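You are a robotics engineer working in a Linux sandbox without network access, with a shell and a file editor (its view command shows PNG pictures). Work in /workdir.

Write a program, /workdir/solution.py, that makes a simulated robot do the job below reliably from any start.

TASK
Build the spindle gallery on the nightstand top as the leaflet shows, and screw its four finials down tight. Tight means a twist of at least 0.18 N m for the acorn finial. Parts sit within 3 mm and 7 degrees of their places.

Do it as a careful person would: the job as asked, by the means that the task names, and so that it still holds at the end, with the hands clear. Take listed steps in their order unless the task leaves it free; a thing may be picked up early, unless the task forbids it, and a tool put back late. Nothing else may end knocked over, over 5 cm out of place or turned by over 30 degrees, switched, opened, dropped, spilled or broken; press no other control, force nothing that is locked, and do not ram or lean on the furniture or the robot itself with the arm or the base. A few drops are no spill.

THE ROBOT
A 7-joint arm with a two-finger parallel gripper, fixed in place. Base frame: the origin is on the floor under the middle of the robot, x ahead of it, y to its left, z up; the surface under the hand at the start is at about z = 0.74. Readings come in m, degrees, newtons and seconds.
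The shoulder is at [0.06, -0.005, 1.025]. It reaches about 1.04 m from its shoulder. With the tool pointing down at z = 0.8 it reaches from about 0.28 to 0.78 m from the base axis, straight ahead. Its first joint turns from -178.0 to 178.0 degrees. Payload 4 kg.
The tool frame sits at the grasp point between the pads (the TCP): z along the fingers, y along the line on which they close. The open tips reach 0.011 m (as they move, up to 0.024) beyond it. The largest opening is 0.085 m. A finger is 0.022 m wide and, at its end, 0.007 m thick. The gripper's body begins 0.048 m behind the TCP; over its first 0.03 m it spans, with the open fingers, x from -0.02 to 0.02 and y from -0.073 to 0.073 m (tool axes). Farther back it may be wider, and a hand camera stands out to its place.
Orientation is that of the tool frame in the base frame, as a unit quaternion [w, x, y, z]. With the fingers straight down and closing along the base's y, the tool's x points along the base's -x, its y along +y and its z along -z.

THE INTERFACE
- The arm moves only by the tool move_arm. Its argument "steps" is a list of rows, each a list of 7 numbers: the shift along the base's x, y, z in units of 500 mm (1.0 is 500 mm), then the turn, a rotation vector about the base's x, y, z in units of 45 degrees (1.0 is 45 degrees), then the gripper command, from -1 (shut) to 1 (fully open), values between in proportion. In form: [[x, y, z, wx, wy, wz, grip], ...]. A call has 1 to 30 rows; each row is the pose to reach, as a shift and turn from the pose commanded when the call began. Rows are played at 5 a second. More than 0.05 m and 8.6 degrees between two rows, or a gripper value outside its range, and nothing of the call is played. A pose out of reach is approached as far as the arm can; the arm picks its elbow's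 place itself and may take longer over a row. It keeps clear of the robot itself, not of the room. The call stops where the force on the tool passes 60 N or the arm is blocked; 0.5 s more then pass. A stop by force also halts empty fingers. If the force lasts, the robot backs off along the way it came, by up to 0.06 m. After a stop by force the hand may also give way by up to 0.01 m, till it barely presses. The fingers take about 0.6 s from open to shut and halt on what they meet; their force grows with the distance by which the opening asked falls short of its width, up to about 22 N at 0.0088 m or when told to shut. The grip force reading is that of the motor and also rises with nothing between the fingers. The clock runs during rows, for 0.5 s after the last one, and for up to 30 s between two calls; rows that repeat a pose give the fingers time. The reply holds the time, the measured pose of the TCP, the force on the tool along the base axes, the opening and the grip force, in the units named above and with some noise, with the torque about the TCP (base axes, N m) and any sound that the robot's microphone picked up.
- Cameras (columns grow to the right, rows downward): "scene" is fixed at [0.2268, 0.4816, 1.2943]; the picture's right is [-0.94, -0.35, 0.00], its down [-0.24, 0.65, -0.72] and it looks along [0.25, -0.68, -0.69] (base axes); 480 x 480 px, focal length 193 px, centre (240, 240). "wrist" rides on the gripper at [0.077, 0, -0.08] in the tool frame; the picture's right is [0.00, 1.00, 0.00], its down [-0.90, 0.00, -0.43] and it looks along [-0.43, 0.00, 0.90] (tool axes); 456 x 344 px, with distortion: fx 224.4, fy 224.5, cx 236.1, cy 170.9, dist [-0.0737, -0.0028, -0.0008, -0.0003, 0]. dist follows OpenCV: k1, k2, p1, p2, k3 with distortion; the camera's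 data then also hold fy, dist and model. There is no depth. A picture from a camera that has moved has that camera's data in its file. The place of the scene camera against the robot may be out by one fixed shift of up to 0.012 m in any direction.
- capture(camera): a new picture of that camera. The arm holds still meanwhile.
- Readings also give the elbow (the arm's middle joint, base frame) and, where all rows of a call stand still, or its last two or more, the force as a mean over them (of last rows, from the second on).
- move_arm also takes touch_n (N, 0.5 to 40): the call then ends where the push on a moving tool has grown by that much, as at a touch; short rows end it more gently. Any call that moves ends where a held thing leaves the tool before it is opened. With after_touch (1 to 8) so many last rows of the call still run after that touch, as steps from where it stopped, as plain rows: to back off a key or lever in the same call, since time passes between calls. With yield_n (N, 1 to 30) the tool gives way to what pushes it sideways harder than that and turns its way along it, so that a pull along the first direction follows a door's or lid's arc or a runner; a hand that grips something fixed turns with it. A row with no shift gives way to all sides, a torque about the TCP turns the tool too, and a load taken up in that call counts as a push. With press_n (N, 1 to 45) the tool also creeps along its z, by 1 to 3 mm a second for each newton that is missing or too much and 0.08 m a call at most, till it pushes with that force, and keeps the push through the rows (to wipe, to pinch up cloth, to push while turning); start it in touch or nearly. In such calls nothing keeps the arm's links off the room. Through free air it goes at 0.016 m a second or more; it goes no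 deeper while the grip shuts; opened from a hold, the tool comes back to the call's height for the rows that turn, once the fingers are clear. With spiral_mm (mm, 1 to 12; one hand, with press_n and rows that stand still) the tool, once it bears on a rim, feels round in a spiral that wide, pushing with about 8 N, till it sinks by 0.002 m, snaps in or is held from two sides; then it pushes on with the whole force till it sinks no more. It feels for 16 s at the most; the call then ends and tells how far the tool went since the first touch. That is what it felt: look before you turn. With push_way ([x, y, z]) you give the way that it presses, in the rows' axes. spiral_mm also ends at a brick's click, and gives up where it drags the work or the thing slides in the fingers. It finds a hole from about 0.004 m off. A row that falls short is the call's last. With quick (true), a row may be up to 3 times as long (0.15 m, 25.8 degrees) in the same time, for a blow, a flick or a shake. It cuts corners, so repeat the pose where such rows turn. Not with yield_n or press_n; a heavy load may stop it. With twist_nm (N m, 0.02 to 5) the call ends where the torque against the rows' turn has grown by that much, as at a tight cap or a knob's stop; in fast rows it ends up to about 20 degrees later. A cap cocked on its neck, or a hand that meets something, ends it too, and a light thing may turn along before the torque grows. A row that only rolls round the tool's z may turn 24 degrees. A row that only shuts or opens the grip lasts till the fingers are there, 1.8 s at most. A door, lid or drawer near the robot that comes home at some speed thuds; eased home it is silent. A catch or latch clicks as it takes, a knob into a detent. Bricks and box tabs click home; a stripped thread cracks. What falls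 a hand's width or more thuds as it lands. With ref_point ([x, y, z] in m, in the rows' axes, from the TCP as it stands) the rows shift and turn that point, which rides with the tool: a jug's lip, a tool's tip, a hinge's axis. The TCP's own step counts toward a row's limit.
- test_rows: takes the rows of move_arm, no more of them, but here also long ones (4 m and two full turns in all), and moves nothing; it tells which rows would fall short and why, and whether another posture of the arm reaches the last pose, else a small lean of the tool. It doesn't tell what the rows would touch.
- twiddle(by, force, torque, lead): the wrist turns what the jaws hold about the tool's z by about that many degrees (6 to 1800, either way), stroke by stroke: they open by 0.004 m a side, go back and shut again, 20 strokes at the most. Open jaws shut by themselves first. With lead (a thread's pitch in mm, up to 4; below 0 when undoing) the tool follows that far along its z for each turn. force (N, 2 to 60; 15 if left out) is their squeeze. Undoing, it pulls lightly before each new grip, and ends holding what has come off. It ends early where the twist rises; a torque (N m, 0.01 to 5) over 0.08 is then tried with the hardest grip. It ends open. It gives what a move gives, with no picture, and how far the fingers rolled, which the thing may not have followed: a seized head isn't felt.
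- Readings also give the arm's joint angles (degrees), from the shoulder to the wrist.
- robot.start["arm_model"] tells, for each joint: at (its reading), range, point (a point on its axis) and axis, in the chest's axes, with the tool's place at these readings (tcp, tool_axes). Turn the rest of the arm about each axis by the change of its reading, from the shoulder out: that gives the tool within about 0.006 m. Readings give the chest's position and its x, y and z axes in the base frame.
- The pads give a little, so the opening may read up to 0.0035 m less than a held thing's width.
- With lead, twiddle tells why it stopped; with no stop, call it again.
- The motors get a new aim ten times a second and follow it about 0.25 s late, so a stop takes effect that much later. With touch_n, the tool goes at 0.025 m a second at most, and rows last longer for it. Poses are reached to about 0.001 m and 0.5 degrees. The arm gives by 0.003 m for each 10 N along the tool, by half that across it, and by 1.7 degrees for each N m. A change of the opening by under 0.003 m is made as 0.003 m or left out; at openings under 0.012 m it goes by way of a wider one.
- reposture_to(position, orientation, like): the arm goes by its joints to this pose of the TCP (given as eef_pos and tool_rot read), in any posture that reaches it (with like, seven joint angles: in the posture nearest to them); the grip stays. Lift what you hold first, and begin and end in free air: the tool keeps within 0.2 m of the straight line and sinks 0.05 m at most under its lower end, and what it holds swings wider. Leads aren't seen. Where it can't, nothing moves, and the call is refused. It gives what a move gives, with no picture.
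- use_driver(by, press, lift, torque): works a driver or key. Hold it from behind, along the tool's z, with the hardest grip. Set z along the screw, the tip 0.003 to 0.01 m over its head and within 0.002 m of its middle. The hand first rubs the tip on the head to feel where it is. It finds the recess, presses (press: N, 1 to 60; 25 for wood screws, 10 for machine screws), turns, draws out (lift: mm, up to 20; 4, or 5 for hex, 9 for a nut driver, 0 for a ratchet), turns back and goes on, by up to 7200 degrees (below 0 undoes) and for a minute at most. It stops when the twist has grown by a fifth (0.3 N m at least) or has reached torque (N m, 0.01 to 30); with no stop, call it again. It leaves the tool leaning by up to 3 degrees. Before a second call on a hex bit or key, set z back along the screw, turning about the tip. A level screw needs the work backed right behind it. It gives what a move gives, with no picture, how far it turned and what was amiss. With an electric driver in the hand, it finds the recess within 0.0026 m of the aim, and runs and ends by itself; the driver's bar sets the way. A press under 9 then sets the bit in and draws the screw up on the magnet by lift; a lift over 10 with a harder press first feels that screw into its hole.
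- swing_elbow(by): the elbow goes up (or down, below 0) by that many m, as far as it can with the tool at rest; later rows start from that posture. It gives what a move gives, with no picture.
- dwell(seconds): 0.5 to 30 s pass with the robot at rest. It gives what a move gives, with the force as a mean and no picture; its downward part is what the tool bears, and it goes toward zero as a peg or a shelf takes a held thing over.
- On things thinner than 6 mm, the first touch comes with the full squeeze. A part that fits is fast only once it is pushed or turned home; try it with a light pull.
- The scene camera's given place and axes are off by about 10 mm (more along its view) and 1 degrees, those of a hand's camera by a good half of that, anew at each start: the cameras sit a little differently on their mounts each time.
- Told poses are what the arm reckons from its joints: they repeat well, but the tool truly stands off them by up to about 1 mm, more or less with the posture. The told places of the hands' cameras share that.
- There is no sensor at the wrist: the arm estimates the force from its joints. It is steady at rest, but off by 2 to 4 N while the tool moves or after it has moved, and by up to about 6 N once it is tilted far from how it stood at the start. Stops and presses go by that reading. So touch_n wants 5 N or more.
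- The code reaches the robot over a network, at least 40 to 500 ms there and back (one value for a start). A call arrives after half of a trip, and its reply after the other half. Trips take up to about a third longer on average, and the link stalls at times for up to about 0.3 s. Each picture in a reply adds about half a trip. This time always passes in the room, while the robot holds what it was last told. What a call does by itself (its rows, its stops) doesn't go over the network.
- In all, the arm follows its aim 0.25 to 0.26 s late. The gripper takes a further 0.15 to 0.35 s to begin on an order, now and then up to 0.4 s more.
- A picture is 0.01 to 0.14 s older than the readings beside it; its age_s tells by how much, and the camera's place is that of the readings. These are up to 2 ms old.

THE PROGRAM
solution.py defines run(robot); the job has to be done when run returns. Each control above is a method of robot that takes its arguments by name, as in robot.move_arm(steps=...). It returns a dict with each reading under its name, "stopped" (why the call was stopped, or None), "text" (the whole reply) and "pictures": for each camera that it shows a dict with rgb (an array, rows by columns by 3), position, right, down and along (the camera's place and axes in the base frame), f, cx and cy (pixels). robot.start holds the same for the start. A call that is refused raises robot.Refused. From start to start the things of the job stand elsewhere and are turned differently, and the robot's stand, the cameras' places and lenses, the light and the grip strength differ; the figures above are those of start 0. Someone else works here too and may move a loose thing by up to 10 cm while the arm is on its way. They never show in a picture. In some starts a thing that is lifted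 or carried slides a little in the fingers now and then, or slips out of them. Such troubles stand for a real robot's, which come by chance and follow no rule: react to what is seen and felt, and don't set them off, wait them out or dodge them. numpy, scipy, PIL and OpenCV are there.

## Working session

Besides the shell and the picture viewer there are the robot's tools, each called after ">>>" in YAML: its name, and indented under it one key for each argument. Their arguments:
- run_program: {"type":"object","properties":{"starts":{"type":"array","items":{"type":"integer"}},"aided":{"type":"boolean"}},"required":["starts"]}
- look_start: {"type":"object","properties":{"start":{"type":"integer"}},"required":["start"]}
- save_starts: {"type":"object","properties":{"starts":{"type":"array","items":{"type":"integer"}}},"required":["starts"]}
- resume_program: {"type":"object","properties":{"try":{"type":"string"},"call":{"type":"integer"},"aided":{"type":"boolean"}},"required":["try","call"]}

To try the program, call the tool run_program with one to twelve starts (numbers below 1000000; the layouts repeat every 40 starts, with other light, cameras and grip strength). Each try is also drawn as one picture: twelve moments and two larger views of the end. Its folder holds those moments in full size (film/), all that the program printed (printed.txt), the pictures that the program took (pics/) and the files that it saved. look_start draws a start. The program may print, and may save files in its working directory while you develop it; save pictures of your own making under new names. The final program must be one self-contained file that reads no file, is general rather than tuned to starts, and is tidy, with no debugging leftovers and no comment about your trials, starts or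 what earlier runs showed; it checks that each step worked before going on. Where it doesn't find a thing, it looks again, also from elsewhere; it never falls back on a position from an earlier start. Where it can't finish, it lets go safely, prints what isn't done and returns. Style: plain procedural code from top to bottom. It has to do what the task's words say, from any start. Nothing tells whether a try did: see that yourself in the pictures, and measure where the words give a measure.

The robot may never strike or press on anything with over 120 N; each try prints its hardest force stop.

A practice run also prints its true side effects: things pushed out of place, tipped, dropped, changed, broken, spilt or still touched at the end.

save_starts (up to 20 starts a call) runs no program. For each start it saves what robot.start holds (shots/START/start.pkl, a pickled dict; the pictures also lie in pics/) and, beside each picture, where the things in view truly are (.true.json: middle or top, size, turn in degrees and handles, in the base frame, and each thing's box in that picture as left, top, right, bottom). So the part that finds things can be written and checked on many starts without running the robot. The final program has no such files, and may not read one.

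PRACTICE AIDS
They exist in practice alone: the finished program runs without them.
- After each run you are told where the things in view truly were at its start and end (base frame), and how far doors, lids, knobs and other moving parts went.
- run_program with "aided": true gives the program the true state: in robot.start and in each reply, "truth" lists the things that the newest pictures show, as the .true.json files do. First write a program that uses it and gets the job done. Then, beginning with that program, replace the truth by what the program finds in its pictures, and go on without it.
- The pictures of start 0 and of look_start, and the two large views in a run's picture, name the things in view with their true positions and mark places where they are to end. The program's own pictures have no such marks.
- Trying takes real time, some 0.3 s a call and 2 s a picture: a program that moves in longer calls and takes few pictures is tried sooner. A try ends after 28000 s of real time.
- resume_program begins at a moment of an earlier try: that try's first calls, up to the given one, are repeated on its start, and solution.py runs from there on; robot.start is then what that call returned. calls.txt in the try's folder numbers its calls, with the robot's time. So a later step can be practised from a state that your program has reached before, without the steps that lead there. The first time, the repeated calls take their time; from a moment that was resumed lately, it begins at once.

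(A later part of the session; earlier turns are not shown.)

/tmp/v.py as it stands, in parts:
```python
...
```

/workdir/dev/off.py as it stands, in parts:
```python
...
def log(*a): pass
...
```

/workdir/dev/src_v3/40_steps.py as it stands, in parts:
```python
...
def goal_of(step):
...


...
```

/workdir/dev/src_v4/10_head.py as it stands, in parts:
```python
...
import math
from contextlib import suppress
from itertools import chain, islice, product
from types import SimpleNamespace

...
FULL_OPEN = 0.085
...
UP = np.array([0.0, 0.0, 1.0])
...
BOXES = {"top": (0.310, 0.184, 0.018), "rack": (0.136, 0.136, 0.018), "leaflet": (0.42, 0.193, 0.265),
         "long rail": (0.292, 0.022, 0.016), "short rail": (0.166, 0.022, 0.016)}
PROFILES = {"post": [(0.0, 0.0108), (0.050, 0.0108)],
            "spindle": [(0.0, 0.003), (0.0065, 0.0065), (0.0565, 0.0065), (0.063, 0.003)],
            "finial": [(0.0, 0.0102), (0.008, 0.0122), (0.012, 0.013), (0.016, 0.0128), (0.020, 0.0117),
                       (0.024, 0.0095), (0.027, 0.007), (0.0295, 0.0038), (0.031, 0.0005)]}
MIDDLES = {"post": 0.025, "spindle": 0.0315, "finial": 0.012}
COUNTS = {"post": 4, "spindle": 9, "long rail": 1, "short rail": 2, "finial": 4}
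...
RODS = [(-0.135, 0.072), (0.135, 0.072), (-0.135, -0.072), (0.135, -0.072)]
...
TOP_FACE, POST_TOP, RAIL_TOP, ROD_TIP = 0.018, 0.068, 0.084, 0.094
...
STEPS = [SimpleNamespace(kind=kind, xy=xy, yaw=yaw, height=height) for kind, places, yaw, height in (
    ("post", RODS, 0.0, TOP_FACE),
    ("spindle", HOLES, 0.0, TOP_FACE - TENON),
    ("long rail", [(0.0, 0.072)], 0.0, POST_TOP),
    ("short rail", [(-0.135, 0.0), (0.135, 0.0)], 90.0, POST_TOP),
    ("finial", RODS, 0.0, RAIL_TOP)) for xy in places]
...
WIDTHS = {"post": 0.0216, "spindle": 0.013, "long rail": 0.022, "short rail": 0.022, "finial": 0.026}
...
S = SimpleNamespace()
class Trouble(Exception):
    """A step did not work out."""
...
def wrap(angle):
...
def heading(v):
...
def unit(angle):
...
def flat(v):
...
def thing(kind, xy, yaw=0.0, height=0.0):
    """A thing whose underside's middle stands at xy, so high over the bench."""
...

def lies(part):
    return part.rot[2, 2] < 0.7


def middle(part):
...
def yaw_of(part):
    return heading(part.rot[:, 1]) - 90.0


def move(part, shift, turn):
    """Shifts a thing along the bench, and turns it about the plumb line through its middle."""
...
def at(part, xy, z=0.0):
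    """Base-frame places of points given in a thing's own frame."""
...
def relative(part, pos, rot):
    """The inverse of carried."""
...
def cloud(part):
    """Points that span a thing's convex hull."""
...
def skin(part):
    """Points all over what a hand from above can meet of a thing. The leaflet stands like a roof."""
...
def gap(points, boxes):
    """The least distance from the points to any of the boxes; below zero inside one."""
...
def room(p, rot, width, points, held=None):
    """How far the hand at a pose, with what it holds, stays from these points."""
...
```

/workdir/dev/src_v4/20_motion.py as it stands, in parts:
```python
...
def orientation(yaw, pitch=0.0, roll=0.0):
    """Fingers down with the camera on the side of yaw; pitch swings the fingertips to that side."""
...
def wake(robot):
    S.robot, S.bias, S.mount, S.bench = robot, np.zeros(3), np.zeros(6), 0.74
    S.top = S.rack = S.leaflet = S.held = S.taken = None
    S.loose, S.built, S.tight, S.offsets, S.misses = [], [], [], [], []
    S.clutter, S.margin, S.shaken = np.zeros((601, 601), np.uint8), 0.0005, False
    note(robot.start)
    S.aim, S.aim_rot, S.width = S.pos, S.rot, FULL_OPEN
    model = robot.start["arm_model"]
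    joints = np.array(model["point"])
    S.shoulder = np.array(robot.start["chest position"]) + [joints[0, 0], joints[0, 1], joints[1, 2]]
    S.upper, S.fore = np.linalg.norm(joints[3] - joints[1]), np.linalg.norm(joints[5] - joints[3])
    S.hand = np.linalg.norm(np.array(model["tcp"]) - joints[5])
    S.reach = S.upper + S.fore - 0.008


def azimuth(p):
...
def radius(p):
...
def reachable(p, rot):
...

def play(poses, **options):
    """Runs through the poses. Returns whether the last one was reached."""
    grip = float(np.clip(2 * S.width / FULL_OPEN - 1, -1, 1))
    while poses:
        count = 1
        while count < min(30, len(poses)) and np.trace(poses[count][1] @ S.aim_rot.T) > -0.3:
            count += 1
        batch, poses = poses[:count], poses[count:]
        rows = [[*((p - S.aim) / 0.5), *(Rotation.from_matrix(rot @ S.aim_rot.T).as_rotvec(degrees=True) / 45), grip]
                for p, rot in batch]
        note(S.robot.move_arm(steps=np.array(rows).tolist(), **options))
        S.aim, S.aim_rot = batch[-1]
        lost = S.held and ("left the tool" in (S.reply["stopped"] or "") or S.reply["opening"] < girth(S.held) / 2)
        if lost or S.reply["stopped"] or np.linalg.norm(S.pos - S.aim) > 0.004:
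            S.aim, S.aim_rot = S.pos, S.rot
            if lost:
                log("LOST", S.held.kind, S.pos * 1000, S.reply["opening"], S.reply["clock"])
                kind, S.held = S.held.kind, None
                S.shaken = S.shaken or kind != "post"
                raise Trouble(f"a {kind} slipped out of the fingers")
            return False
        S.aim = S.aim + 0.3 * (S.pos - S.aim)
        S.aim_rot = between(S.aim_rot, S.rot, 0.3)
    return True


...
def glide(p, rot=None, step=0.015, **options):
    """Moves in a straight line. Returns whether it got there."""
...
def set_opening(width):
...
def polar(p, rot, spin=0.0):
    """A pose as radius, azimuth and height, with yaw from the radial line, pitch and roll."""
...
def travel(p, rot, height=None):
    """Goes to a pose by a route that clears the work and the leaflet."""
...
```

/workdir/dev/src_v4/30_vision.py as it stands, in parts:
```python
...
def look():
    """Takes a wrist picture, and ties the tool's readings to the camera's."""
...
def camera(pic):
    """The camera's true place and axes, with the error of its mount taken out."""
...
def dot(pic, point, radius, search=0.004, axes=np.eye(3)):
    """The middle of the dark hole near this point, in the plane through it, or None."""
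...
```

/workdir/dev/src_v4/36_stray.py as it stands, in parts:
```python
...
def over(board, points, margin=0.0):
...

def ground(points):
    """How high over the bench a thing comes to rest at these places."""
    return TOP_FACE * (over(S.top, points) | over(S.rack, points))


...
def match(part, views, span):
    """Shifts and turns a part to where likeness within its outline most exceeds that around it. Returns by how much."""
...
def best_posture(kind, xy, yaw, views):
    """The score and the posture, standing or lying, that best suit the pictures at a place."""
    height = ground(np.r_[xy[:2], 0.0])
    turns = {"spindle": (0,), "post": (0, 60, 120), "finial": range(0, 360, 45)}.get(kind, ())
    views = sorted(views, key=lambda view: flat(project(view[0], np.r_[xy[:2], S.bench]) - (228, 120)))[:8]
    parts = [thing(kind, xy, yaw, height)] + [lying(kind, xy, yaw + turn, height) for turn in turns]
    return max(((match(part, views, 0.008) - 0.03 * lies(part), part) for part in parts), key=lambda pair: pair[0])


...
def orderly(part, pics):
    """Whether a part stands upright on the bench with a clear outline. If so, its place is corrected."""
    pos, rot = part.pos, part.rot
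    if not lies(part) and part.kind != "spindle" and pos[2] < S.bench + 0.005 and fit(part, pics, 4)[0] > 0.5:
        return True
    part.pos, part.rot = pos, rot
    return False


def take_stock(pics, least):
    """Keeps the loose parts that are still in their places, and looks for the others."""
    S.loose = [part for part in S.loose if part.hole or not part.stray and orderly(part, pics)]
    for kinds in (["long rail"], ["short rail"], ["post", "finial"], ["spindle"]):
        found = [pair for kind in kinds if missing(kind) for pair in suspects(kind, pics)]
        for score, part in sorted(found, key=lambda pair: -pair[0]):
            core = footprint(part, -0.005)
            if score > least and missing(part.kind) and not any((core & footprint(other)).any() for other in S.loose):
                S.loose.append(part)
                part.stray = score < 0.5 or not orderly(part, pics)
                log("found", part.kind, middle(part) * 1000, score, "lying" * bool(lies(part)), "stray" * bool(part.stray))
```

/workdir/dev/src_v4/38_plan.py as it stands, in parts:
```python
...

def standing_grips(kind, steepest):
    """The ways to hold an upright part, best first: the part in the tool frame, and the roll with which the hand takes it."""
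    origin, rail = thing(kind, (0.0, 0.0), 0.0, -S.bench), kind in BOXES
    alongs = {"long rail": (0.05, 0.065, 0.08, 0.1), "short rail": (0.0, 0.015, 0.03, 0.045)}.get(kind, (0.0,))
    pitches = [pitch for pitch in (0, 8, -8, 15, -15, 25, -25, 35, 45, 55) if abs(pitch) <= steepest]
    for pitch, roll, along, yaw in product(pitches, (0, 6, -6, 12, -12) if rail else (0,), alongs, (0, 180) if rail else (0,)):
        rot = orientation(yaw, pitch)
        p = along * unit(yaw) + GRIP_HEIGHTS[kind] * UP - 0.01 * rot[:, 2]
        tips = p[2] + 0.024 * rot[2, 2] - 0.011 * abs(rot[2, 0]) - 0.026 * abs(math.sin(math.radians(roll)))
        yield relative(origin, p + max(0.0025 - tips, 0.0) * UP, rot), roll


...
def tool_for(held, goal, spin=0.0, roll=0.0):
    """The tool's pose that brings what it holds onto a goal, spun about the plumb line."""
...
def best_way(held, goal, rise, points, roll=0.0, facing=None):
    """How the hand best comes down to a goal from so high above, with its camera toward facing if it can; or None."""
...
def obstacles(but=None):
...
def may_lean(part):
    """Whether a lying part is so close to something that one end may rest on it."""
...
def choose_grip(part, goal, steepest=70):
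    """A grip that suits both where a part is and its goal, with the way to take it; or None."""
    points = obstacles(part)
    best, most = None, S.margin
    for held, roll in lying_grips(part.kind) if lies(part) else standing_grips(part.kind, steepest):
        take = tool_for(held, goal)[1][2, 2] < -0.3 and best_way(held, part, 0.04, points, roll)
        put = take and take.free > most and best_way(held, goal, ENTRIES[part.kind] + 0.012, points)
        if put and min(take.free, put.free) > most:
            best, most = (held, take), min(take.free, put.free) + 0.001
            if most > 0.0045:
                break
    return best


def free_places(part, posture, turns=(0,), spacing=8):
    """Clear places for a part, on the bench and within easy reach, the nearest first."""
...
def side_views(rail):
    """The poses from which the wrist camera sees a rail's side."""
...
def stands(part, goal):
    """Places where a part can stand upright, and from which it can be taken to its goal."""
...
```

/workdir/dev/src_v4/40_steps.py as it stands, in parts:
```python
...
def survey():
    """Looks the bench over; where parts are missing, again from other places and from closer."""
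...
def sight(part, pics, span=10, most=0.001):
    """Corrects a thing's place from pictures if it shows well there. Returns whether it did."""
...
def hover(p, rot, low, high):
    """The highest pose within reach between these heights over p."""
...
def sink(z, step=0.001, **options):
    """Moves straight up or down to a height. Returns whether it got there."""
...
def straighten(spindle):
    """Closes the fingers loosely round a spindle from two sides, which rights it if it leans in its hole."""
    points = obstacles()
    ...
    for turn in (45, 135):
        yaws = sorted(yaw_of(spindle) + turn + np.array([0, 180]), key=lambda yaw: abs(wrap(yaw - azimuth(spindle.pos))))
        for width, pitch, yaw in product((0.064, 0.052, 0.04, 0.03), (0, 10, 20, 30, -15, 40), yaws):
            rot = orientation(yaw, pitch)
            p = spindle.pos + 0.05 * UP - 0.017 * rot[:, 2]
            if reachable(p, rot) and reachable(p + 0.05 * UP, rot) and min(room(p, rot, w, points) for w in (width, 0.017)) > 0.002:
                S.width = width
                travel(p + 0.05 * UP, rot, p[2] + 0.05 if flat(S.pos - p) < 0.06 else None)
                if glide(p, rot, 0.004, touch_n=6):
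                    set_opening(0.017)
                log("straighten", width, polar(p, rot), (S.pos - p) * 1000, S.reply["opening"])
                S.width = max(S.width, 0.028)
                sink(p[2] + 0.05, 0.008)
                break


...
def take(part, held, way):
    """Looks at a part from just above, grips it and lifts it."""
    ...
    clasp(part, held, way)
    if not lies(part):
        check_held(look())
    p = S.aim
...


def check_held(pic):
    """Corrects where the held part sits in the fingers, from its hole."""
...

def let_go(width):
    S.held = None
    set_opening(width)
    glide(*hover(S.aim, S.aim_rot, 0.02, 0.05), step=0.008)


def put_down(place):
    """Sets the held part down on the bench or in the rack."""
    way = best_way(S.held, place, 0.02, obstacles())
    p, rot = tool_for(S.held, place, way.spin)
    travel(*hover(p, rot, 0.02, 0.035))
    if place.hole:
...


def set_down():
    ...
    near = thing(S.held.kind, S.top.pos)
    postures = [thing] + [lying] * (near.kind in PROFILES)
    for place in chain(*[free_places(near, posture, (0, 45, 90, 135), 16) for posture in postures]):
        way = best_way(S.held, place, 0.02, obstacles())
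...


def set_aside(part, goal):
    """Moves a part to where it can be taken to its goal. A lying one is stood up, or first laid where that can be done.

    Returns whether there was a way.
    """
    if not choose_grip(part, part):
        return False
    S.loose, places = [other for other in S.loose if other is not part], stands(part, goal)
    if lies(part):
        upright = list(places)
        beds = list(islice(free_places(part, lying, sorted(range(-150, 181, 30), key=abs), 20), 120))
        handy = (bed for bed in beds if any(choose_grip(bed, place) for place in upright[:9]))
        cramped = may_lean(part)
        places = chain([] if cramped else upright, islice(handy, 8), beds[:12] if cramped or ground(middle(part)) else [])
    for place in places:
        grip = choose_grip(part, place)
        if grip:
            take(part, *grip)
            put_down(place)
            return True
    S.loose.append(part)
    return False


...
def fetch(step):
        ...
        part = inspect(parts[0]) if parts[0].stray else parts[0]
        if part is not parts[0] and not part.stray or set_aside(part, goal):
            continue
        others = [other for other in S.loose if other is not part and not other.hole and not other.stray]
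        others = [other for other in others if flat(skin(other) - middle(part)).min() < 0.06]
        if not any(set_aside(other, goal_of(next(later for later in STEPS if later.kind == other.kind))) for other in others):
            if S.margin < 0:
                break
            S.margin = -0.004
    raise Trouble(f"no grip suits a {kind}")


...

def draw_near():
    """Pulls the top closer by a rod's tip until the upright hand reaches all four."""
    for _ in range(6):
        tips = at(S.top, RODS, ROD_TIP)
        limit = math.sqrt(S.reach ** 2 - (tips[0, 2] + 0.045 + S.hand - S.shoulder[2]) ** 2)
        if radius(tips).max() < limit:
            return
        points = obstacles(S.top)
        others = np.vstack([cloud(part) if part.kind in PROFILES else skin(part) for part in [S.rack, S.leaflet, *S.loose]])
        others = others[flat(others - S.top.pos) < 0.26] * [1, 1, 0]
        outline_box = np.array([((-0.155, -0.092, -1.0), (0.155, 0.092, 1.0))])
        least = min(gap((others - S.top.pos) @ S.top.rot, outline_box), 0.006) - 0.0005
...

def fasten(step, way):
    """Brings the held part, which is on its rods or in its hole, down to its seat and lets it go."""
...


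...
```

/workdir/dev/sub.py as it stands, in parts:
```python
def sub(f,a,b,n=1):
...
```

```bash
cd /workdir && grep -E "INJECT|LOST|TROUBLE|truth|inspect|put down|blocked|found .*stray|straighten|unw|ground" runs/034_start27/log.txt | cut -c1-230 | tail -42 | head -24; echo; grep -E "INJECT|LOST|TROUBLE|truth|inspect|put down|blocked|found .*stray|sight short|notch" runs/034_start31/log.txt | cut -c1-170 | sed -n '/INJECT short/,$p' | head -30; cat dev/off.py dev/v.py
```

```text
[c1251 p383] truth spindle [411. 546. 783.] 51 180
[c1251 p383] truth spindle [119. 614. 747.] 135.0 90
[c1258 p386] inspect spindle [123.12 614.57 746.5 ] 45.7 0.621 lying 3
[c1265 p389] inspect spindle [123.12 615.37 746.5 ] 44.5 0.607 lying 3
[c1270 p389] blocked [-0.12  0.95 15.38] stopped in row 8: TOUCH (1.6 -2.2 -0.6) {'worth': np.float64(-0.0034670522200364413), 'free': np.float64(-0.0016763900963286654), 'spin': 180, 'roll': 0, 'width': np.float64(0.022)}
[c1271 p389] TROUBLE something is in the way at a spindle
[c1291 p399] truth spindle [411. 546. 783.] 51 180
[c1291 p399] truth spindle [119. 614. 747.] 135.0 90
[c1325 p415] found spindle [121.22 614.27 746.5 ] 0.378 lying stray
[c1325 p415] truth spindle [411. 546. 783.] 51 180
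[c1325 p415] truth spindle [119. 614. 747.] 135.0 90
[c1332 p418] inspect spindle [123.22 615.07 746.5 ] 44.5 0.611 lying 3
[c1339 p421] inspect spindle [123.22 614.27 746.5 ] 45.7 0.616 lying 3
[c1346 p421] blocked [-0.54 -0.07 15.21] stopped in row 8: TOUCH (4.6 -3.2 0.8) {'worth': np.float64(-0.005011346678683749), 'free': np.float64(-0.0031760136707670583), 'spin': 180, 'roll': 0, 'width': np.float64(0.027)}
[c1347 p421] TROUBLE something is in the way at a spindle
[c1367 p431] truth spindle [411. 546. 783.] 51 180
[c1367 p431] truth spindle [119. 614. 747.] 135.0 90
[c1401 p447] found spindle [121.92 614.57 746.5 ] 0.398 lying stray
[c1401 p447] truth spindle [411. 546. 783.] 51 180
[c1401 p447] truth spindle [119. 614. 747.] 135.0 90
[c1408 p450] inspect spindle [122.72 614.57 746.5 ] 44.5 0.622 lying 3
[c1415 p453] inspect spindle [123.52 614.57 746.5 ] 44.5 0.622 lying 3
[c1421 p453] blocked [-0.69  0.25 10.56] stopped in row 9: TOUCH (0.6 -1.3 0.6) {'worth': np.float64(-0.003724401619174685), 'free': np.float64(-0.0021723632180598237), 'spin': 180, 'roll': 0, 'width': np.float64(0.072)}
[c1422 p453] TROUBLE something is in the way at a spindle

[c883 p139] INJECT short rail 14
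[c883 p139] LOST short rail [466.46  11.31 925.31] 0 1843.4
[c883 p139] TROUBLE in put_in a short rail slipped out of the fingers
[c883 p139] TROUBLE a short rail slipped out of the fingers
[c903 p149] found short rail [426.08  -7.58 740.04] 0.499  stray
[c905 p150] sight short rail 0.926 0.262 [-0.32 -0.84] -0.0165
[c905 p150] notch [  0.35  -1.35   0.85  99.33 -12.     0.  ] [0.04 0.34] 0
[c962 p154] sight short rail 1 0.214 [-0.19  0.37] -0.0634
[c995 p159] inspect short rail [423.28  -8.38 740.04] 10.6 0.532  3
[c1002 p162] inspect short rail [425.28  -8.38 740.04] 10.6 0.539  3
[c1002 p162] TROUBLE no grip suits a short rail
[c1024 p173] sight short rail 0.906 0.45 [ 0.44 -4.59] -0.984
[c1024 p173] notch [  0.36   8.52   0.85  91.97 -12.     0.  ] [0.29 0.33] 1
[c1027 p174] sight short rail 0.954 0.347 [-0.87  6.51] -0.281
[c1027 p174] notch [  0.38 -10.98   0.85 -69.51 -12.     0.  ] [0.3  0.33] 0
[c1030 p175] sight short rail 0.916 0.324 [-0.19  0.45] 0.0353
[c1030 p175] notch [  0.41 -19.82   0.78 119.05  40.     0.  ] [0.32 0.26] 0
[c1032 p176] sight short rail 0.926 0.64 [-1.88 -6.19] 0.52
[c1032 p176] notch [ 0.36 11.72  0.9  87.55 -6.    0.  ] [0.28 0.26] 1
[c1035 p177] sight short rail 0.93 0.521 [2.08 5.61] -0.309
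[c1035 p177] notch [  0.39 -13.37   0.9  -66.84  -6.     0.  ] [0.26 0.27] 0
[c1038 p178] sight short rail 0.903 0.501 [0.12 0.22] 0.321
[c1038 p178] notch [  0.43 -23.32   0.85 122.8   30.     0.  ] [0.24 0.23] 0
[c1041 p179] sight short rail 0.944 0.507 [-1.83 -5.21] -0.143
[c1041 p179] notch [   0.37   25.07    0.85 -105.27   30.      0.  ] [0.26 0.18] 1
[c1044 p180] sight short rail 0.655 0.489 [ 1.81 -4.36] 0.0192
[c1044 p180] notch [  0.36  14.71   0.85  84.95 -22.     0.  ] [0.27 0.38] 1
[c1047 p181] sight short rail 0.814 0.392 [-0.54  9.93] -0.884
[c1047 p181] notch [  0.38 -11.42   0.85 -68.9  -12.     0.  ] [0.39 0.26] 0
[c1049 p182] sight short rail 0.461 0.493 [ 1.38 -1.55] 4.12
import pickle,glob,sys,time
for f in sorted(glob.glob('/workdir/src/[1-4]*.py')): exec(compile(open(f).read(),f,'exec'))
np.set_printoptions(precision=2,suppress=True,linewidth=220)
def load(run,s):
    L=pickle.load(open(f'/workdir/runs/{run}_start{s}/log.pkl','rb'))
    P=[]
    for l in L:
        if 'dist' in l[1]:
            p=picture(l[1],l[2]['opening']); p.name=l[0]; p.truth=l[3]; P.append(p)
    T={(t['name'],tuple(t['centre'])):t for l in L for t in l[3] or []}
    S.top=S.rack=S.leaflet=S.held=None; S.loose,S.built=[],[]; S.upper,S.fore,S.hand,S.reach=0.4208,0.3145,0.3095,0.7273; S.mount=np.zeros(6); S.bench=0.74; S.shoulder=np.array([0.06,0,1.025])
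    return P,list(T.values())
def calib(P):
    top=next(t for t in (spot_top(p) for p in P if p.name=='outer') if t is not None)
    sg=[]
    for p in P:
        if p.name=='cal':
            seen=sight_holes(p,top)
            if seen: sg.append((p,seen)); e=adjust_mount(sg,top)
    learn_bench_tint([p for p,_ in sg],top)
    return top,sg,e
def log(*a): pass
_C={}
def pics_of(run):
    if run not in _C: _C[run]=pickle.load(open(glob.glob(f'/workdir/runs/{run}/pics.pkl')[0],'rb'))
    return _C[run]
def get(run,i,state=None):
    import copy
    L=pics_of(run); e=L[i]; raw=dict(e['raw']); raw['rgb']=cv2.imdecode(raw['png'],1)
    S.clutter=np.zeros((601,601),"u1"); S.margin=0.0005; vars(S).update(copy.deepcopy(L[i if state is None else state]["state"])); S.built=[q if hasattr(q,'xy') else STEPS[n] for n,q in enumerate(S.built)]; p=picture(raw,e['opening']); p.truth=e['truth']; return p
def draw(p,things=(),sc=2,gam=0.8,label=''):
    im=cv2.resize((255*(p.rgb[...,::-1]/255)**gam).astype('u1'),None,fx=sc,fy=sc,interpolation=cv2.INTER_CUBIC)
    for t in things:
        for u in project(p,outline(p,cloud(t))[0]): cv2.circle(im,tuple(int(round(v)) for v in np.clip((u+0.5)*sc-0.5,-9,9999)),1,(255,0,255),-1)
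    cv2.putText(im,label,(3,14),0,0.5,(0,0,255),1)
    return im
def sheet(ims,nc,out='/workdir/dev/o.png'):
    H=max(i.shape[0] for i in ims);W=max(i.shape[1] for i in ims)
    ims=[cv2.copyMakeBorder(i,0,H-i.shape[0],0,W-i.shape[1],0) for i in ims]
    while len(ims)%nc: ims.append(ims[0]*0)
    cv2.imwrite(out,np.vstack([np.hstack(ims[i:i+nc]) for i in range(0,len(ims),nc)]))
exec(open('/workdir/dev/off.py').read())
# v.py scale ncols run:i,j ...
ims=[]
for a in sys.argv[3:]:
    run,idx=a.split(':')
    for i in idx.split(','):
        p=get(run,int(i)); ims.append(draw(p,(),float(sys.argv[1]),0.7,f'{run}:{i}'))
sheet(ims,int(sys.argv[2]))
```

```bash
cd /workdir && for d in runs/*/; do if [ -f $d/log.txt ] && ! grep -q INJECT $d/log.txt; then grep -H "LOST" $d/log.txt | cut -c1-110; fi; done; grep -E "INJECT|LOST|TROUBLE|truth|inspect|put down|blocked|found .*stray|ground|gripped fin" runs/034_start38/log.txt | cut -c1-170 | sed -n '/INJECT spindle/,$p' | head -60
```

```text
runs/020_start25//log.txt:[c68 p24] LOST post [524.48 236.72 925.02] 0 117.5
runs/020_start4//log.txt:[c510 p122] LOST short rail [631.39 168.76 842.  ] 0 823.2
runs/024_start3//log.txt:[c161 p32] LOST spindle [ 80.47 619.91 870.95] 0 336.2
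[c226 p55] INJECT spindle 4
[c226 p55] LOST spindle [554.45 313.76 841.8 ] 0 442.4
[c226 p55] TROUBLE in put_in a spindle slipped out of the fingers
[c243 p55] TROUBLE a spindle is not in its place
[c275 p65] found spindle [534.76 317.85 764.55] 0.478 lying stray
[c275 p65] truth spindle [534. 316. 764.] -95 90
[c282 p68] inspect spindle [534.76 316.65 764.55] -5 0.856 lying 3
[c287 p68] ground [ 0.21  0.   -0.43] stopped in row 10: TOUCH (-1.9 -0.9 3.1)
[c300 p69] put down spindle (-0.045 -0.045) [ 0.11 -0.81  0.28] [  0.51  58.62   0.8  -68.44  60.     0.  ] 0.00965 stopped in row 10: TOUCH
[c444 p86] INJECT spindle 9
[c444 p86] LOST spindle [346.13 520.2  879.63] 0 866.4
[c444 p86] TROUBLE a spindle slipped out of the fingers
[c476 p96] found spindle [494.76 561.55 746.55] 0.479 lying stray
[c476 p96] truth spindle [365. 501. 765.] 67 90
[c476 p96] truth spindle [412. 533. 764.] -63 90
[c476 p96] truth spindle [493. 561. 747.] -135.0 90
[c510 p100] TROUBLE the grip missed a spindle
[c542 p110] found spindle [494.76 561.55 746.55] 0.465 lying stray
[c542 p110] truth spindle [365. 501. 765.] 67 90
[c542 p110] truth spindle [412. 533. 764.] -63 90
[c542 p110] truth spindle [493. 561. 747.] -135.0 90
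[c576 p126] found spindle [494.26 560.85 746.55] 0.644 lying stray
[c576 p126] found spindle [366.06 501.55 764.55] 0.501 lying stray
[c576 p126] truth spindle [365. 501. 765.] 67 90
[c576 p126] truth spindle [412. 533. 764.] -63 90
[c576 p126] truth spindle [493. 561. 747.] -135.0 90
[c587 p127] TROUBLE the grip missed a spindle
[c619 p137] found spindle [493.96 562.35 746.55] 0.479 lying stray
[c619 p137] truth spindle [365. 501. 765.] 67 90
[c619 p137] truth spindle [412. 533. 764.] -63 90
[c619 p137] truth spindle [493. 561. 747.] -135.0 90
[c653 p153] found spindle [493.96 560.75 746.55] 0.631 lying stray
[c653 p153] found spindle [366.46 501.55 764.55] 0.5 lying stray
[c653 p153] found spindle [412.56 532.85 764.55] 0.457 lying stray
[c653 p153] truth spindle [365. 501. 765.] 67 90
[c653 p153] truth spindle [412. 533. 764.] -63 90
[c653 p153] truth spindle [493. 561. 747.] -135.0 90
[c660 p156] inspect spindle [366.46 501.55 764.55] -202.5 0.544 lying 3
[c664 p156] ground [ 0.69 -0.02 -0.6 ] stopped in row 10: TOUCH (-1.1 -1.8 2.5)
[c677 p157] put down spindle (-0.045 -0.045) [-0.34  0.33 -0.21] [  0.51  58.48   0.8  -68.32  50.     0.  ] 0.016 stopped in row 10: TOUCH
[c715 p163] inspect spindle [413.36 532.85 764.55] 28.6 0.401 lying 3
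[c723 p163] ground [-0.46  0.4  -0.45] stopped in row 10: TOUCH (-0.4 1.1 3.3)
[c737 p164] put down spindle (-0.045 -0.045) [ 0.34 -0.74  0.18] [  0.51  58.66   0.8  -68.48  60.     0.  ] 0.0158 stopped in row 10: TOUCH
[c780 p170] inspect spindle [494.76 560.75 746.55] -225.4 0.756 lying 3
[c784 p170] ground [ 0.55  0.15 -0.  ] stopped in row 10: TOUCH (-0.1 2 4.3)
[c804 p171] put down spindle (-0.045 -0.045) [-0.06 -0.1   0.86] [  0.51  58.39   0.8  -58.23  50.     0.  ] 0.0168 stopped in row 19: TOUCH
[c965 p179] INJECT long rail 13
[c965 p179] LOST long rail [353.17 295.93 924.38] 0 1967.5
[c965 p179] TROUBLE in put_in a long rail slipped out of the fingers
[c965 p179] TROUBLE a long rail slipped out of the fingers
[c985 p189] truth spindle [460. 362. 783.] -73 180
[c985 p189] truth spindle [498.  90. 783.] 74 180
[c1146 p198] INJECT short rail 14
[c1146 p198] LOST short rail [418.06  23.61 924.98] 0 2372.3
[c1146 p198] TROUBLE in put_in a short rail slipped out of the fingers
[c1146 p198] TROUBLE a short rail slipped out of the fingers
[c1166 p208] truth spindle [460. 362. 783.] -73 180
[c1166 p208] truth spindle [498.  90. 783.] 74 180
[c1297 p220] gripped finial 0.0682 240 0 0.04 0 [-0.07  0.28 -0.04] [  0.49 -21.13   0.77  -2.1   -0.     0.  ] 2688.6
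[c1299 p220] TROUBLE the grip missed a finial
```

```bash
cd /workdir && python3 dev/v.py 1 3 034_start27:385,386,388 034_start31:173,174,175 034_start18:334,335,336
```

```text
(no output)
```

View /workdir/dev/o.png

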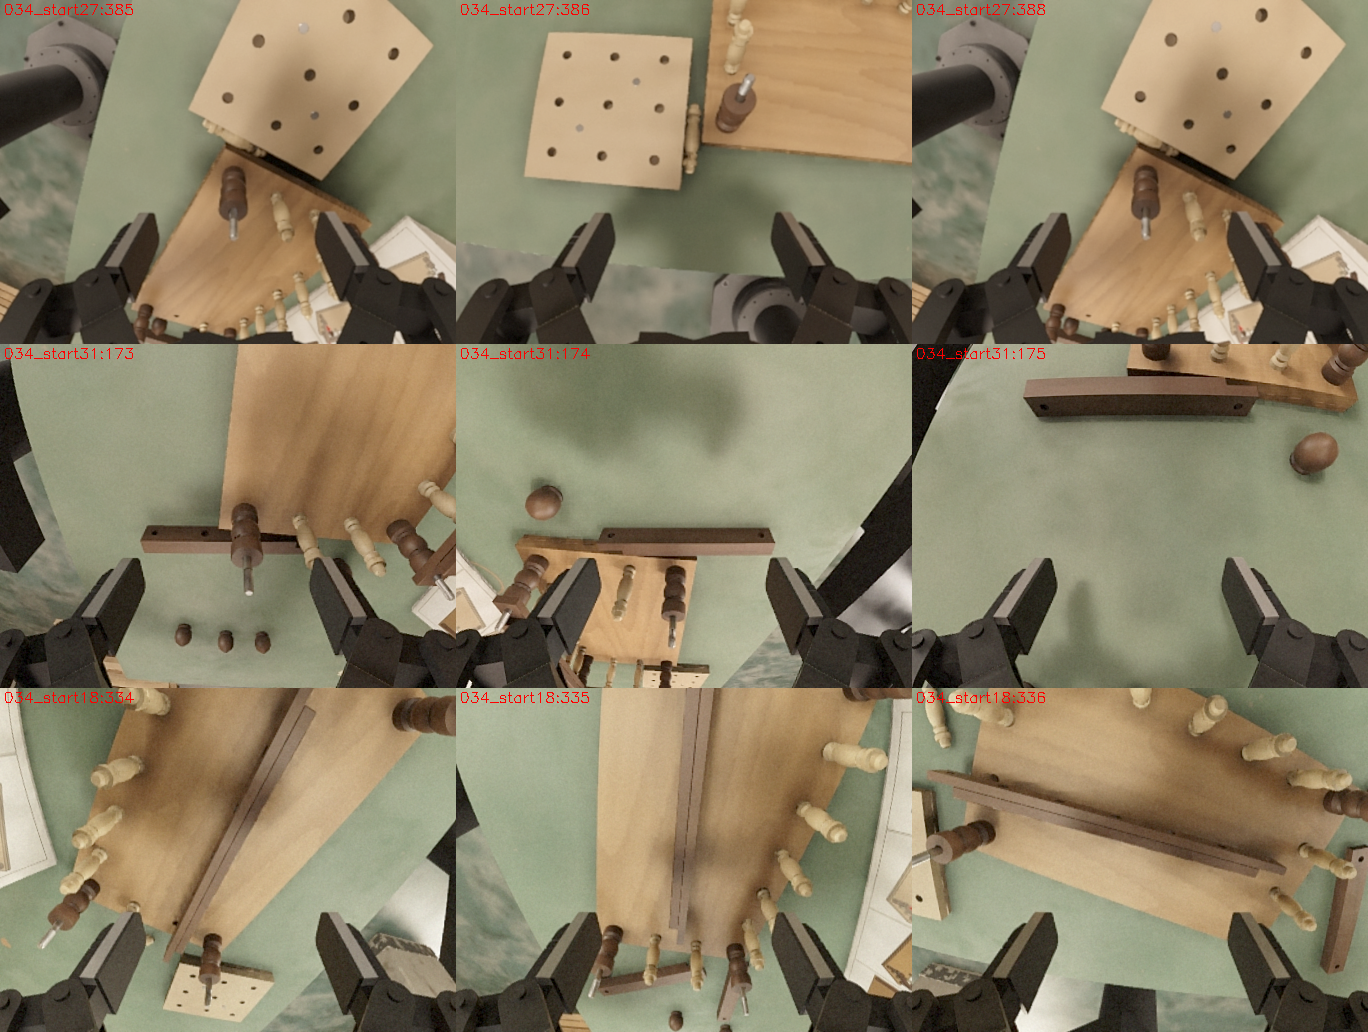

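```bash
cd /workdir && cat dev/sub.py && cat > dev/e40.py <<'EOF'
exec(open('/workdir/dev/sub.py').read())
sub('H', 'MIDDLES = {"post": 0.025, "spindle": 0.0315, "finial": 0.012}', 'MIDDLES = {"post": 0.025, "spindle": 0.0315, "long rail": 0.008, "short rail": 0.008, "finial": 0.012}')
sub('H', '''def lies(part):
    return part.rot[2, 2] < 0.7
''', '''def tipped(kind, xy, yaw=0.0, height=0.0, angle=90.0):
    """A rail that is turned about its length onto its side, or by less onto an edge, with its middle over xy."""
    part = thing(kind, xy, yaw, height)
    part.rot, part.stray = Rotation.from_euler("ZX", [yaw, angle], degrees=True).as_matrix(), True
    part.pos += WIDTHS[kind] / 2 * part.rot[2, 1] * UP - MIDDLES[kind] * part.rot[:, 2] * [1, 1, 0]
    return part


def upright(part):
    return part.rot[2, 2] > 0.9


def lies(part):
    return part.kind in PROFILES and not upright(part)
''')
sub('H', 'return heading(part.rot[:, 1]) - 90.0', 'return heading(part.rot[:, 2 if lies(part) else 0])')
sub('H', 'from contextlib import suppress\n', 'from contextlib import suppress\nfrom functools import partial\n')
sub('A', 'S.loose, S.built, S.tight, S.offsets, S.misses = [], [], [], [], []', 'S.loose, S.built, S.tight, S.offsets, S.misses, S.dropped = [], [], [], [], [], []')
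sub('A', '''                S.shaken = S.shaken or kind != "post"
''', '''                S.dropped, S.shaken = S.dropped + [kind], S.shaken or kind != "post"
''')
sub('Y', '''    return max(((match(part, views, 0.008) - 0.03 * lies(part), part) for part in parts), key=lambda pair: pair[0])''',
'''    parts += [tipped(kind, xy, yaw, height)] * (kind in BOXES and kind in S.dropped)
    return max(((match(part, views, 0.008) - 0.03 * (not upright(part)), part) for part in parts), key=lambda pair: pair[0])''')
sub('Y', 'if not lies(part) and part.kind != "spindle" and pos[2]', 'if upright(part) and part.kind != "spindle" and pos[2]')
sub('Y', 'part.stray = score < 0.5 or not orderly(part, pics)', 'part.stray = score < 0.5 or part.kind in S.dropped or not orderly(part, pics)')
sub('P', '''def standing_grips(kind, steepest):
    """The ways to hold an upright part, best first: the part in the tool frame, and the roll with which the hand takes it."""
    origin, rail = thing(kind, (0.0, 0.0), 0.0, -S.bench), kind in BOXES
''', '''def standing_grips(part, steepest):
    """The ways to hold a part from above, best first: the part in the tool frame, and the roll with which the hand takes it.

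    A rail on its side is held by its upper edge, so that it can be tipped.
    """
    kind, rail = part.kind, part.kind in BOXES
    origin = (thing if upright(part) else tipped)(kind, (0.0, 0.0), 0.0, -S.bench)
''')
sub('P', 'yield relative(origin, p + max(0.0025 - tips, 0.0) * UP, rot), roll', 'yield relative(origin, p + max((0.0025 if upright(part) else 0.014) - tips, 0.0) * UP, rot), roll')
sub('P', 'standing_grips(part.kind, steepest):', 'standing_grips(part, steepest):')
sub('T', '''        for width, pitch, yaw in product((0.064, 0.052, 0.04, 0.03), (0, 10, 20, 30, -15, 40), yaws):
            rot = orientation(yaw, pitch)
            p = spindle.pos + 0.05 * UP - 0.017 * rot[:, 2]
            if reachable(p, rot) and reachable(p + 0.05 * UP, rot) and min(room(p, rot, w, points) for w in (width, 0.017)) > 0.002:
                S.width = width
                travel(p + 0.05 * UP, rot, p[2] + 0.05 if flat(S.pos - p) < 0.06 else None)
                if glide(p, rot, 0.004, touch_n=6):
                    set_opening(0.017)
                log("straighten", width, polar(p, rot), (S.pos - p) * 1000, S.reply["opening"])
                S.width = max(S.width, 0.028)
                sink(p[2] + 0.05, 0.008)
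                break
''', '''        for width, height, pitch, yaw in product((0.064, 0.052, 0.04, 0.03), (0.03, 0.04, 0.05), (0, 10, 20, 30, -15, 40), yaws):
            rot = orientation(yaw, pitch)
            p, above = spindle.pos + np.outer((height, 0.1), UP) - 0.017 * rot[:, 2]
            if reachable(p, rot) and reachable(above, rot) and min(room(p, rot, w, points) for w in (width, 0.017)) > 0.002:
                S.width = width
                travel(above, rot, above[2] if flat(S.pos - p) < 0.06 else None)
                if glide(p, rot, 0.004, touch_n=6):
                    set_opening(0.017)
                log("straighten", width, height, polar(p, rot), (S.pos - p) * 1000, S.reply["opening"])
                S.width = max(S.width, 0.028)
                sink(above[2], 0.008)
                break
''')
sub('T', '''    if not lies(part):
        check_held(look())''', '''    if upright(part):
        check_held(look())''')
sub('T', '''def let_go(width):
    S.held = None
    set_opening(width)
''', '''def let_go(width):
    """Opens the fingers and rises. A finger that is under the part is first drawn out lengthwise."""
    S.held, under = None, abs(S.aim_rot[2, 1]) > 0.5
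    if under:
        sink(S.pos[2] + 0.003)
    set_opening(width)
    if under:
        glide(S.aim - 0.025 * S.aim_rot[:, 2], step=0.003)
''')
sub('T', '''    way = best_way(S.held, place, 0.02, obstacles())
    p, rot = tool_for(S.held, place, way.spin)
    travel(*hover(p, rot, 0.02, 0.035))''', '''    way = best_way(S.held, place, 0.012, obstacles())
    if way is None:
        raise Trouble(f"a place for a {place.kind} is out of reach")
    p, rot = tool_for(S.held, place, way.spin)
    travel(*hover(p, rot, 0.015, 0.035))''')
sub('T', '''    postures = [thing] + [lying] * (near.kind in PROFILES)
''', '''    postures = (thing, lying if near.kind in PROFILES else tipped)
''')
sub('T', '''def set_aside(part, goal):
    """Moves a part to where it can be taken to its goal. A lying one is stood up, or first laid where that can be done.

    Returns whether there was a way.
    """
    if not choose_grip(part, part):
        return False
    S.loose, places = [other for other in S.loose if other is not part], stands(part, goal)
    if lies(part):
        upright = list(places)
        beds = list(islice(free_places(part, lying, sorted(range(-150, 181, 30), key=abs), 20), 120))
        handy = (bed for bed in beds if any(choose_grip(bed, place) for place in upright[:9]))
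        cramped = may_lean(part)
        places = chain([] if cramped else upright, islice(handy, 8), beds[:12] if cramped or ground(middle(part)) else [])
    for place in places:
        grip = choose_grip(part, place)
        if grip:
            take(part, *grip)
            put_down(place)
            return True
    S.loose.append(part)
    return False
''', '''def shift(part, places):
    """Moves a part to the first of these places that a grip suits. Returns that place, or None."""
    S.loose = [other for other in S.loose if other is not part]
    for place in places:
        grip = choose_grip(part, place)
        if grip:
            take(part, *grip)
            put_down(place)
            return place
    S.loose.append(part)
    return None


def tip_over(rail):
    """Lays a rail that is on its side at a clear place, sees which face has the spindle holes, and tips it onto that one."""
    rail = shift(rail, (place for place in islice(free_places(rail, tipped, TURNS, 16), 60) if any(side_views(place))))
    if rail is None:
        return None
    S.width = FULL_OPEN
    travel(*next(side_views(rail)))
    pic = look()
    sight(rail, [pic], 6, 0.002)
    faced = (camera(pic)[0] - rail.pos) @ rail.rot[:, 2] < 0
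    holes = at(rail, [(x, 0.0) for x in ((-0.045, 0.0, 0.045) if rail.kind == "long rail" else (-0.024, 0.024))], 0.016 * (not faced))
    shown = any(dot(pic, hole, 0.004, 0.005, rail.rot) is not None for hole in holes)
    log("underside", faced, shown)
    move(rail, (0.0, 0.0), 180 * (shown != faced))
    return shift(rail, islice(free_places(rail, partial(tipped, angle=42), TURNS, 16), 120))


def set_aside(part, goal):
    """Moves a part to where it can be taken to its goal. A lying one is stood up, or first laid where that can be done.

    Returns its new place, or None if there was no way.
    """
    if not choose_grip(part, part):
        return None
    if upright(part):
        return shift(part, stands(part, goal))
    if part.kind in BOXES:
        return tip_over(part)
    S.loose = [other for other in S.loose if other is not part]
    places, cramped = list(stands(part, goal)), may_lean(part)
    beds = list(islice(free_places(part, lying, TURNS, 20), 120))
    handy = (bed for bed in beds if any(choose_grip(bed, place) for place in places[:9]))
    return shift(part, chain([] if cramped else places, islice(handy, 8), beds[:12] if cramped or ground(middle(part)) else []))


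def pull_top(cost):
    """Pulls the top a short way by a bare rod's tip, to where the cost of its place is least. Returns whether that was any gain."""
    others = np.vstack([cloud(part) if part.kind in PROFILES else skin(part) for part in [S.rack, S.leaflet, *S.loose]])
    others = others[flat(others - S.top.pos) < 0.26]
    least = min(beside(S.top, others), 0.006) - 0.0005
    tips = [at(S.top, step.xy, ROD_TIP) for step in STEPS if step.kind == "finial" and step not in S.built]
    pulls = []
    for tip, size, way in product(tips, (0.008, 0.016, 0.024, 0.032), range(0, 360, 15)):
        arm, pull = (tip - S.top.pos) * [1, 1, 0], size * unit(way)
        turn = np.cross(arm, pull)[2] / (0.096 ** 2 + arm @ arm)
        moved = thing("top", S.top.pos + pull - turn * np.cross(UP, arm), yaw_of(S.top) + math.degrees(turn))
        if radius(tip) < rod_reach() and flat(moved.pos - S.home) < 0.04 and beside(moved, others) > least:
            pulls.append((cost(moved) + 0.15 * flat(moved.pos - S.home) + 0.02 * abs(turn), tip, pull, moved))
    _, tip, pull, moved = min(pulls, key=lambda choice: choice[0], default=(0, None, None, S.top))
    if cost(moved) > cost(S.top) - 0.001:
        return False
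    log("pull", cost(S.top), cost(moved), pull * 1000)
    yaw = min((heading(pull) + 90, heading(pull) - 90), key=lambda a: abs(wrap(a - azimuth(tip))))
    p, rot = tip + 0.018 * UP, orientation(yaw)
    S.width = 0.022
    travel(*hover(p, rot, 0.02, 0.05))
    if glide(p, rot, 0.003, touch_n=6):
        set_opening(0.0)
        glide(p + pull, rot, 0.002, touch_n=25)
        log("pulled", (S.pos - p) * 1000, S.reply["stopped"], S.reply["wrist_force"], S.reply["opening"])
        S.top.pos, S.top.rot = moved.pos, moved.rot
    let_go(0.022)
    survey()
    return True


def make_room(part):
    """Clears the way for the fingers round a part, by moving a neighbour or else the top. Returns whether anything was moved."""
    for other in [other for other in S.loose if other is not part and not other.hole and not other.stray]:
        if flat(skin(other) - middle(part)).min() < 0.06:
            if set_aside(other, goal_of(next(step for step in STEPS if step.kind == other.kind))):
                return True
    hemmed = not part.hole and not over(S.top, middle(part)) and beside(S.top, skin(part)) < 0.012
    return hemmed and pull_top(lambda top: -min(beside(top, skin(part)), 0.022))
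''')
sub('T', '''        others = [other for other in S.loose if other is not part and not other.hole and not other.stray]
        others = [other for other in others if flat(skin(other) - middle(part)).min() < 0.06]
        if not any(set_aside(other, goal_of(next(later for later in STEPS if later.kind == other.kind))) for other in others):
            if S.margin < 0:
                break
            S.margin = -0.004
''', '''        if S.margin < 0:
            break
        S.margin = -0.004
''')
sub('T', 'if part is not parts[0] and not part.stray or set_aside(part, goal):', 'if part is not parts[0] and not part.stray or set_aside(part, goal) or make_room(part):')
s=open('/workdir/src/40_steps.py').read()
a=s.index('def draw_near():'); b=s.index('def fasten(')
s=s[:a]+'''def draw_near():
    """Pulls the top closer until the upright hand reaches all four rods."""
    for _ in range(6):
        if radius(at(S.top, RODS)).max() < rod_reach():
            return
        if not pull_top(lambda top: max(radius(at(top, RODS)).max(), rod_reach() - 0.005)):
            break
    raise Trouble("the far rods stay out of reach")


'''+s[b:]
open('/workdir/src/40_steps.py','w').write(s)
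sub('A', '''def play(poses''', '''def rod_reach():
    """How far out a rod may stand for the upright hand to bring a finial over it."""
    return math.sqrt(S.reach ** 2 - (S.bench + ROD_TIP + 0.045 + S.hand - S.shoulder[2]) ** 2)


def play(poses''')
sub('Y', '''def ground(points):''', '''def beside(board, points):
    """How far the nearest of these points lies from a board's outline, seen from above; below zero within it."""
    half = np.r_[np.array(BOXES[board.kind][:2]) / 2, 1.0]
    return gap((points - board.pos) @ board.rot, np.array([(-half, half)]))


def ground(points):''')
sub('P', '''def standing_grips(''', '''TURNS = sorted(range(-150, 181, 30), key=abs)


def standing_grips(''')
EOF
python3 dev/e40.py && sed -i 's/S.clutter=np.zeros((601,601),"u1"); S.margin=0.0005;/S.clutter=np.zeros((601,601),"u1"); S.margin=0.0005; S.dropped=[];/' dev/off.py && python3 dev/build.py && grep -n "shift" src/*.py | grep -v "^src/30\|shifts" | head -30
```

```text
def sub(f,a,b,n=1):
    f='/workdir/src/'+{'H':'10_head','A':'20_motion','V':'30_vision','M':'35_map','Y':'36_stray','P':'38_plan','T':'40_steps'}[f]+'.py'
    s=open(f).read(); assert a in s,(f,a); open(f,'w').write(s.replace(a,b,n))
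1699 lines
src/10_head.py:122:def move(part, shift, turn):
src/10_head.py:124:    part.pos = middle(part) + spun(turn) @ (part.pos - middle(part)) + [shift[0], shift[1], 0.0]
src/20_motion.py:132:        shift = math.hypot(d[0], d[2], max(a[0], b[0]) * math.radians(d[1]))
src/20_motion.py:133:        count = math.ceil(max(shift / 0.035, math.hypot(d[1] + d[3], d[4], d[5]) / 7.0))
src/35_map.py:21:    cv2.fillConvexPoly(mask, cv2.convexHull(np.round(cells_of(cloud(part)) * 16).astype(np.int32)), 1, shift=4)
src/40_steps.py:47:    for least, shift, outer, inner in ((0.45, 0, 0.52, 0.36), (0.33, 12, 0.58, 0.41), (0.22, -12, 0.46, 0.32)):
src/40_steps.py:48:        side = azimuth(S.top.pos) + shift
src/40_steps.py:57:            if shift and not S.held:
src/40_steps.py:275:def shift(part, places):
src/40_steps.py:290:    rail = shift(rail, (place for place in islice(free_places(rail, tipped, TURNS, 16), 60) if any(side_views(place))))
src/40_steps.py:302:    return shift(rail, islice(free_places(rail, partial(tipped, angle=42), TURNS, 16), 120))
src/40_steps.py:313:        return shift(part, stands(part, goal))
src/40_steps.py:320:    return shift(part, chain([] if cramped else places, islice(handy, 8), beds[:12] if cramped or ground(middle(part)) else []))
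src/40_steps.py:449:    for shift in PROBES[:7:2] if kind in BOXES else PROBES[:1]:
src/40_steps.py:450:        glide(np.r_[middle[:2] + 0.6 * np.array(shift), S.aim[2]])
```

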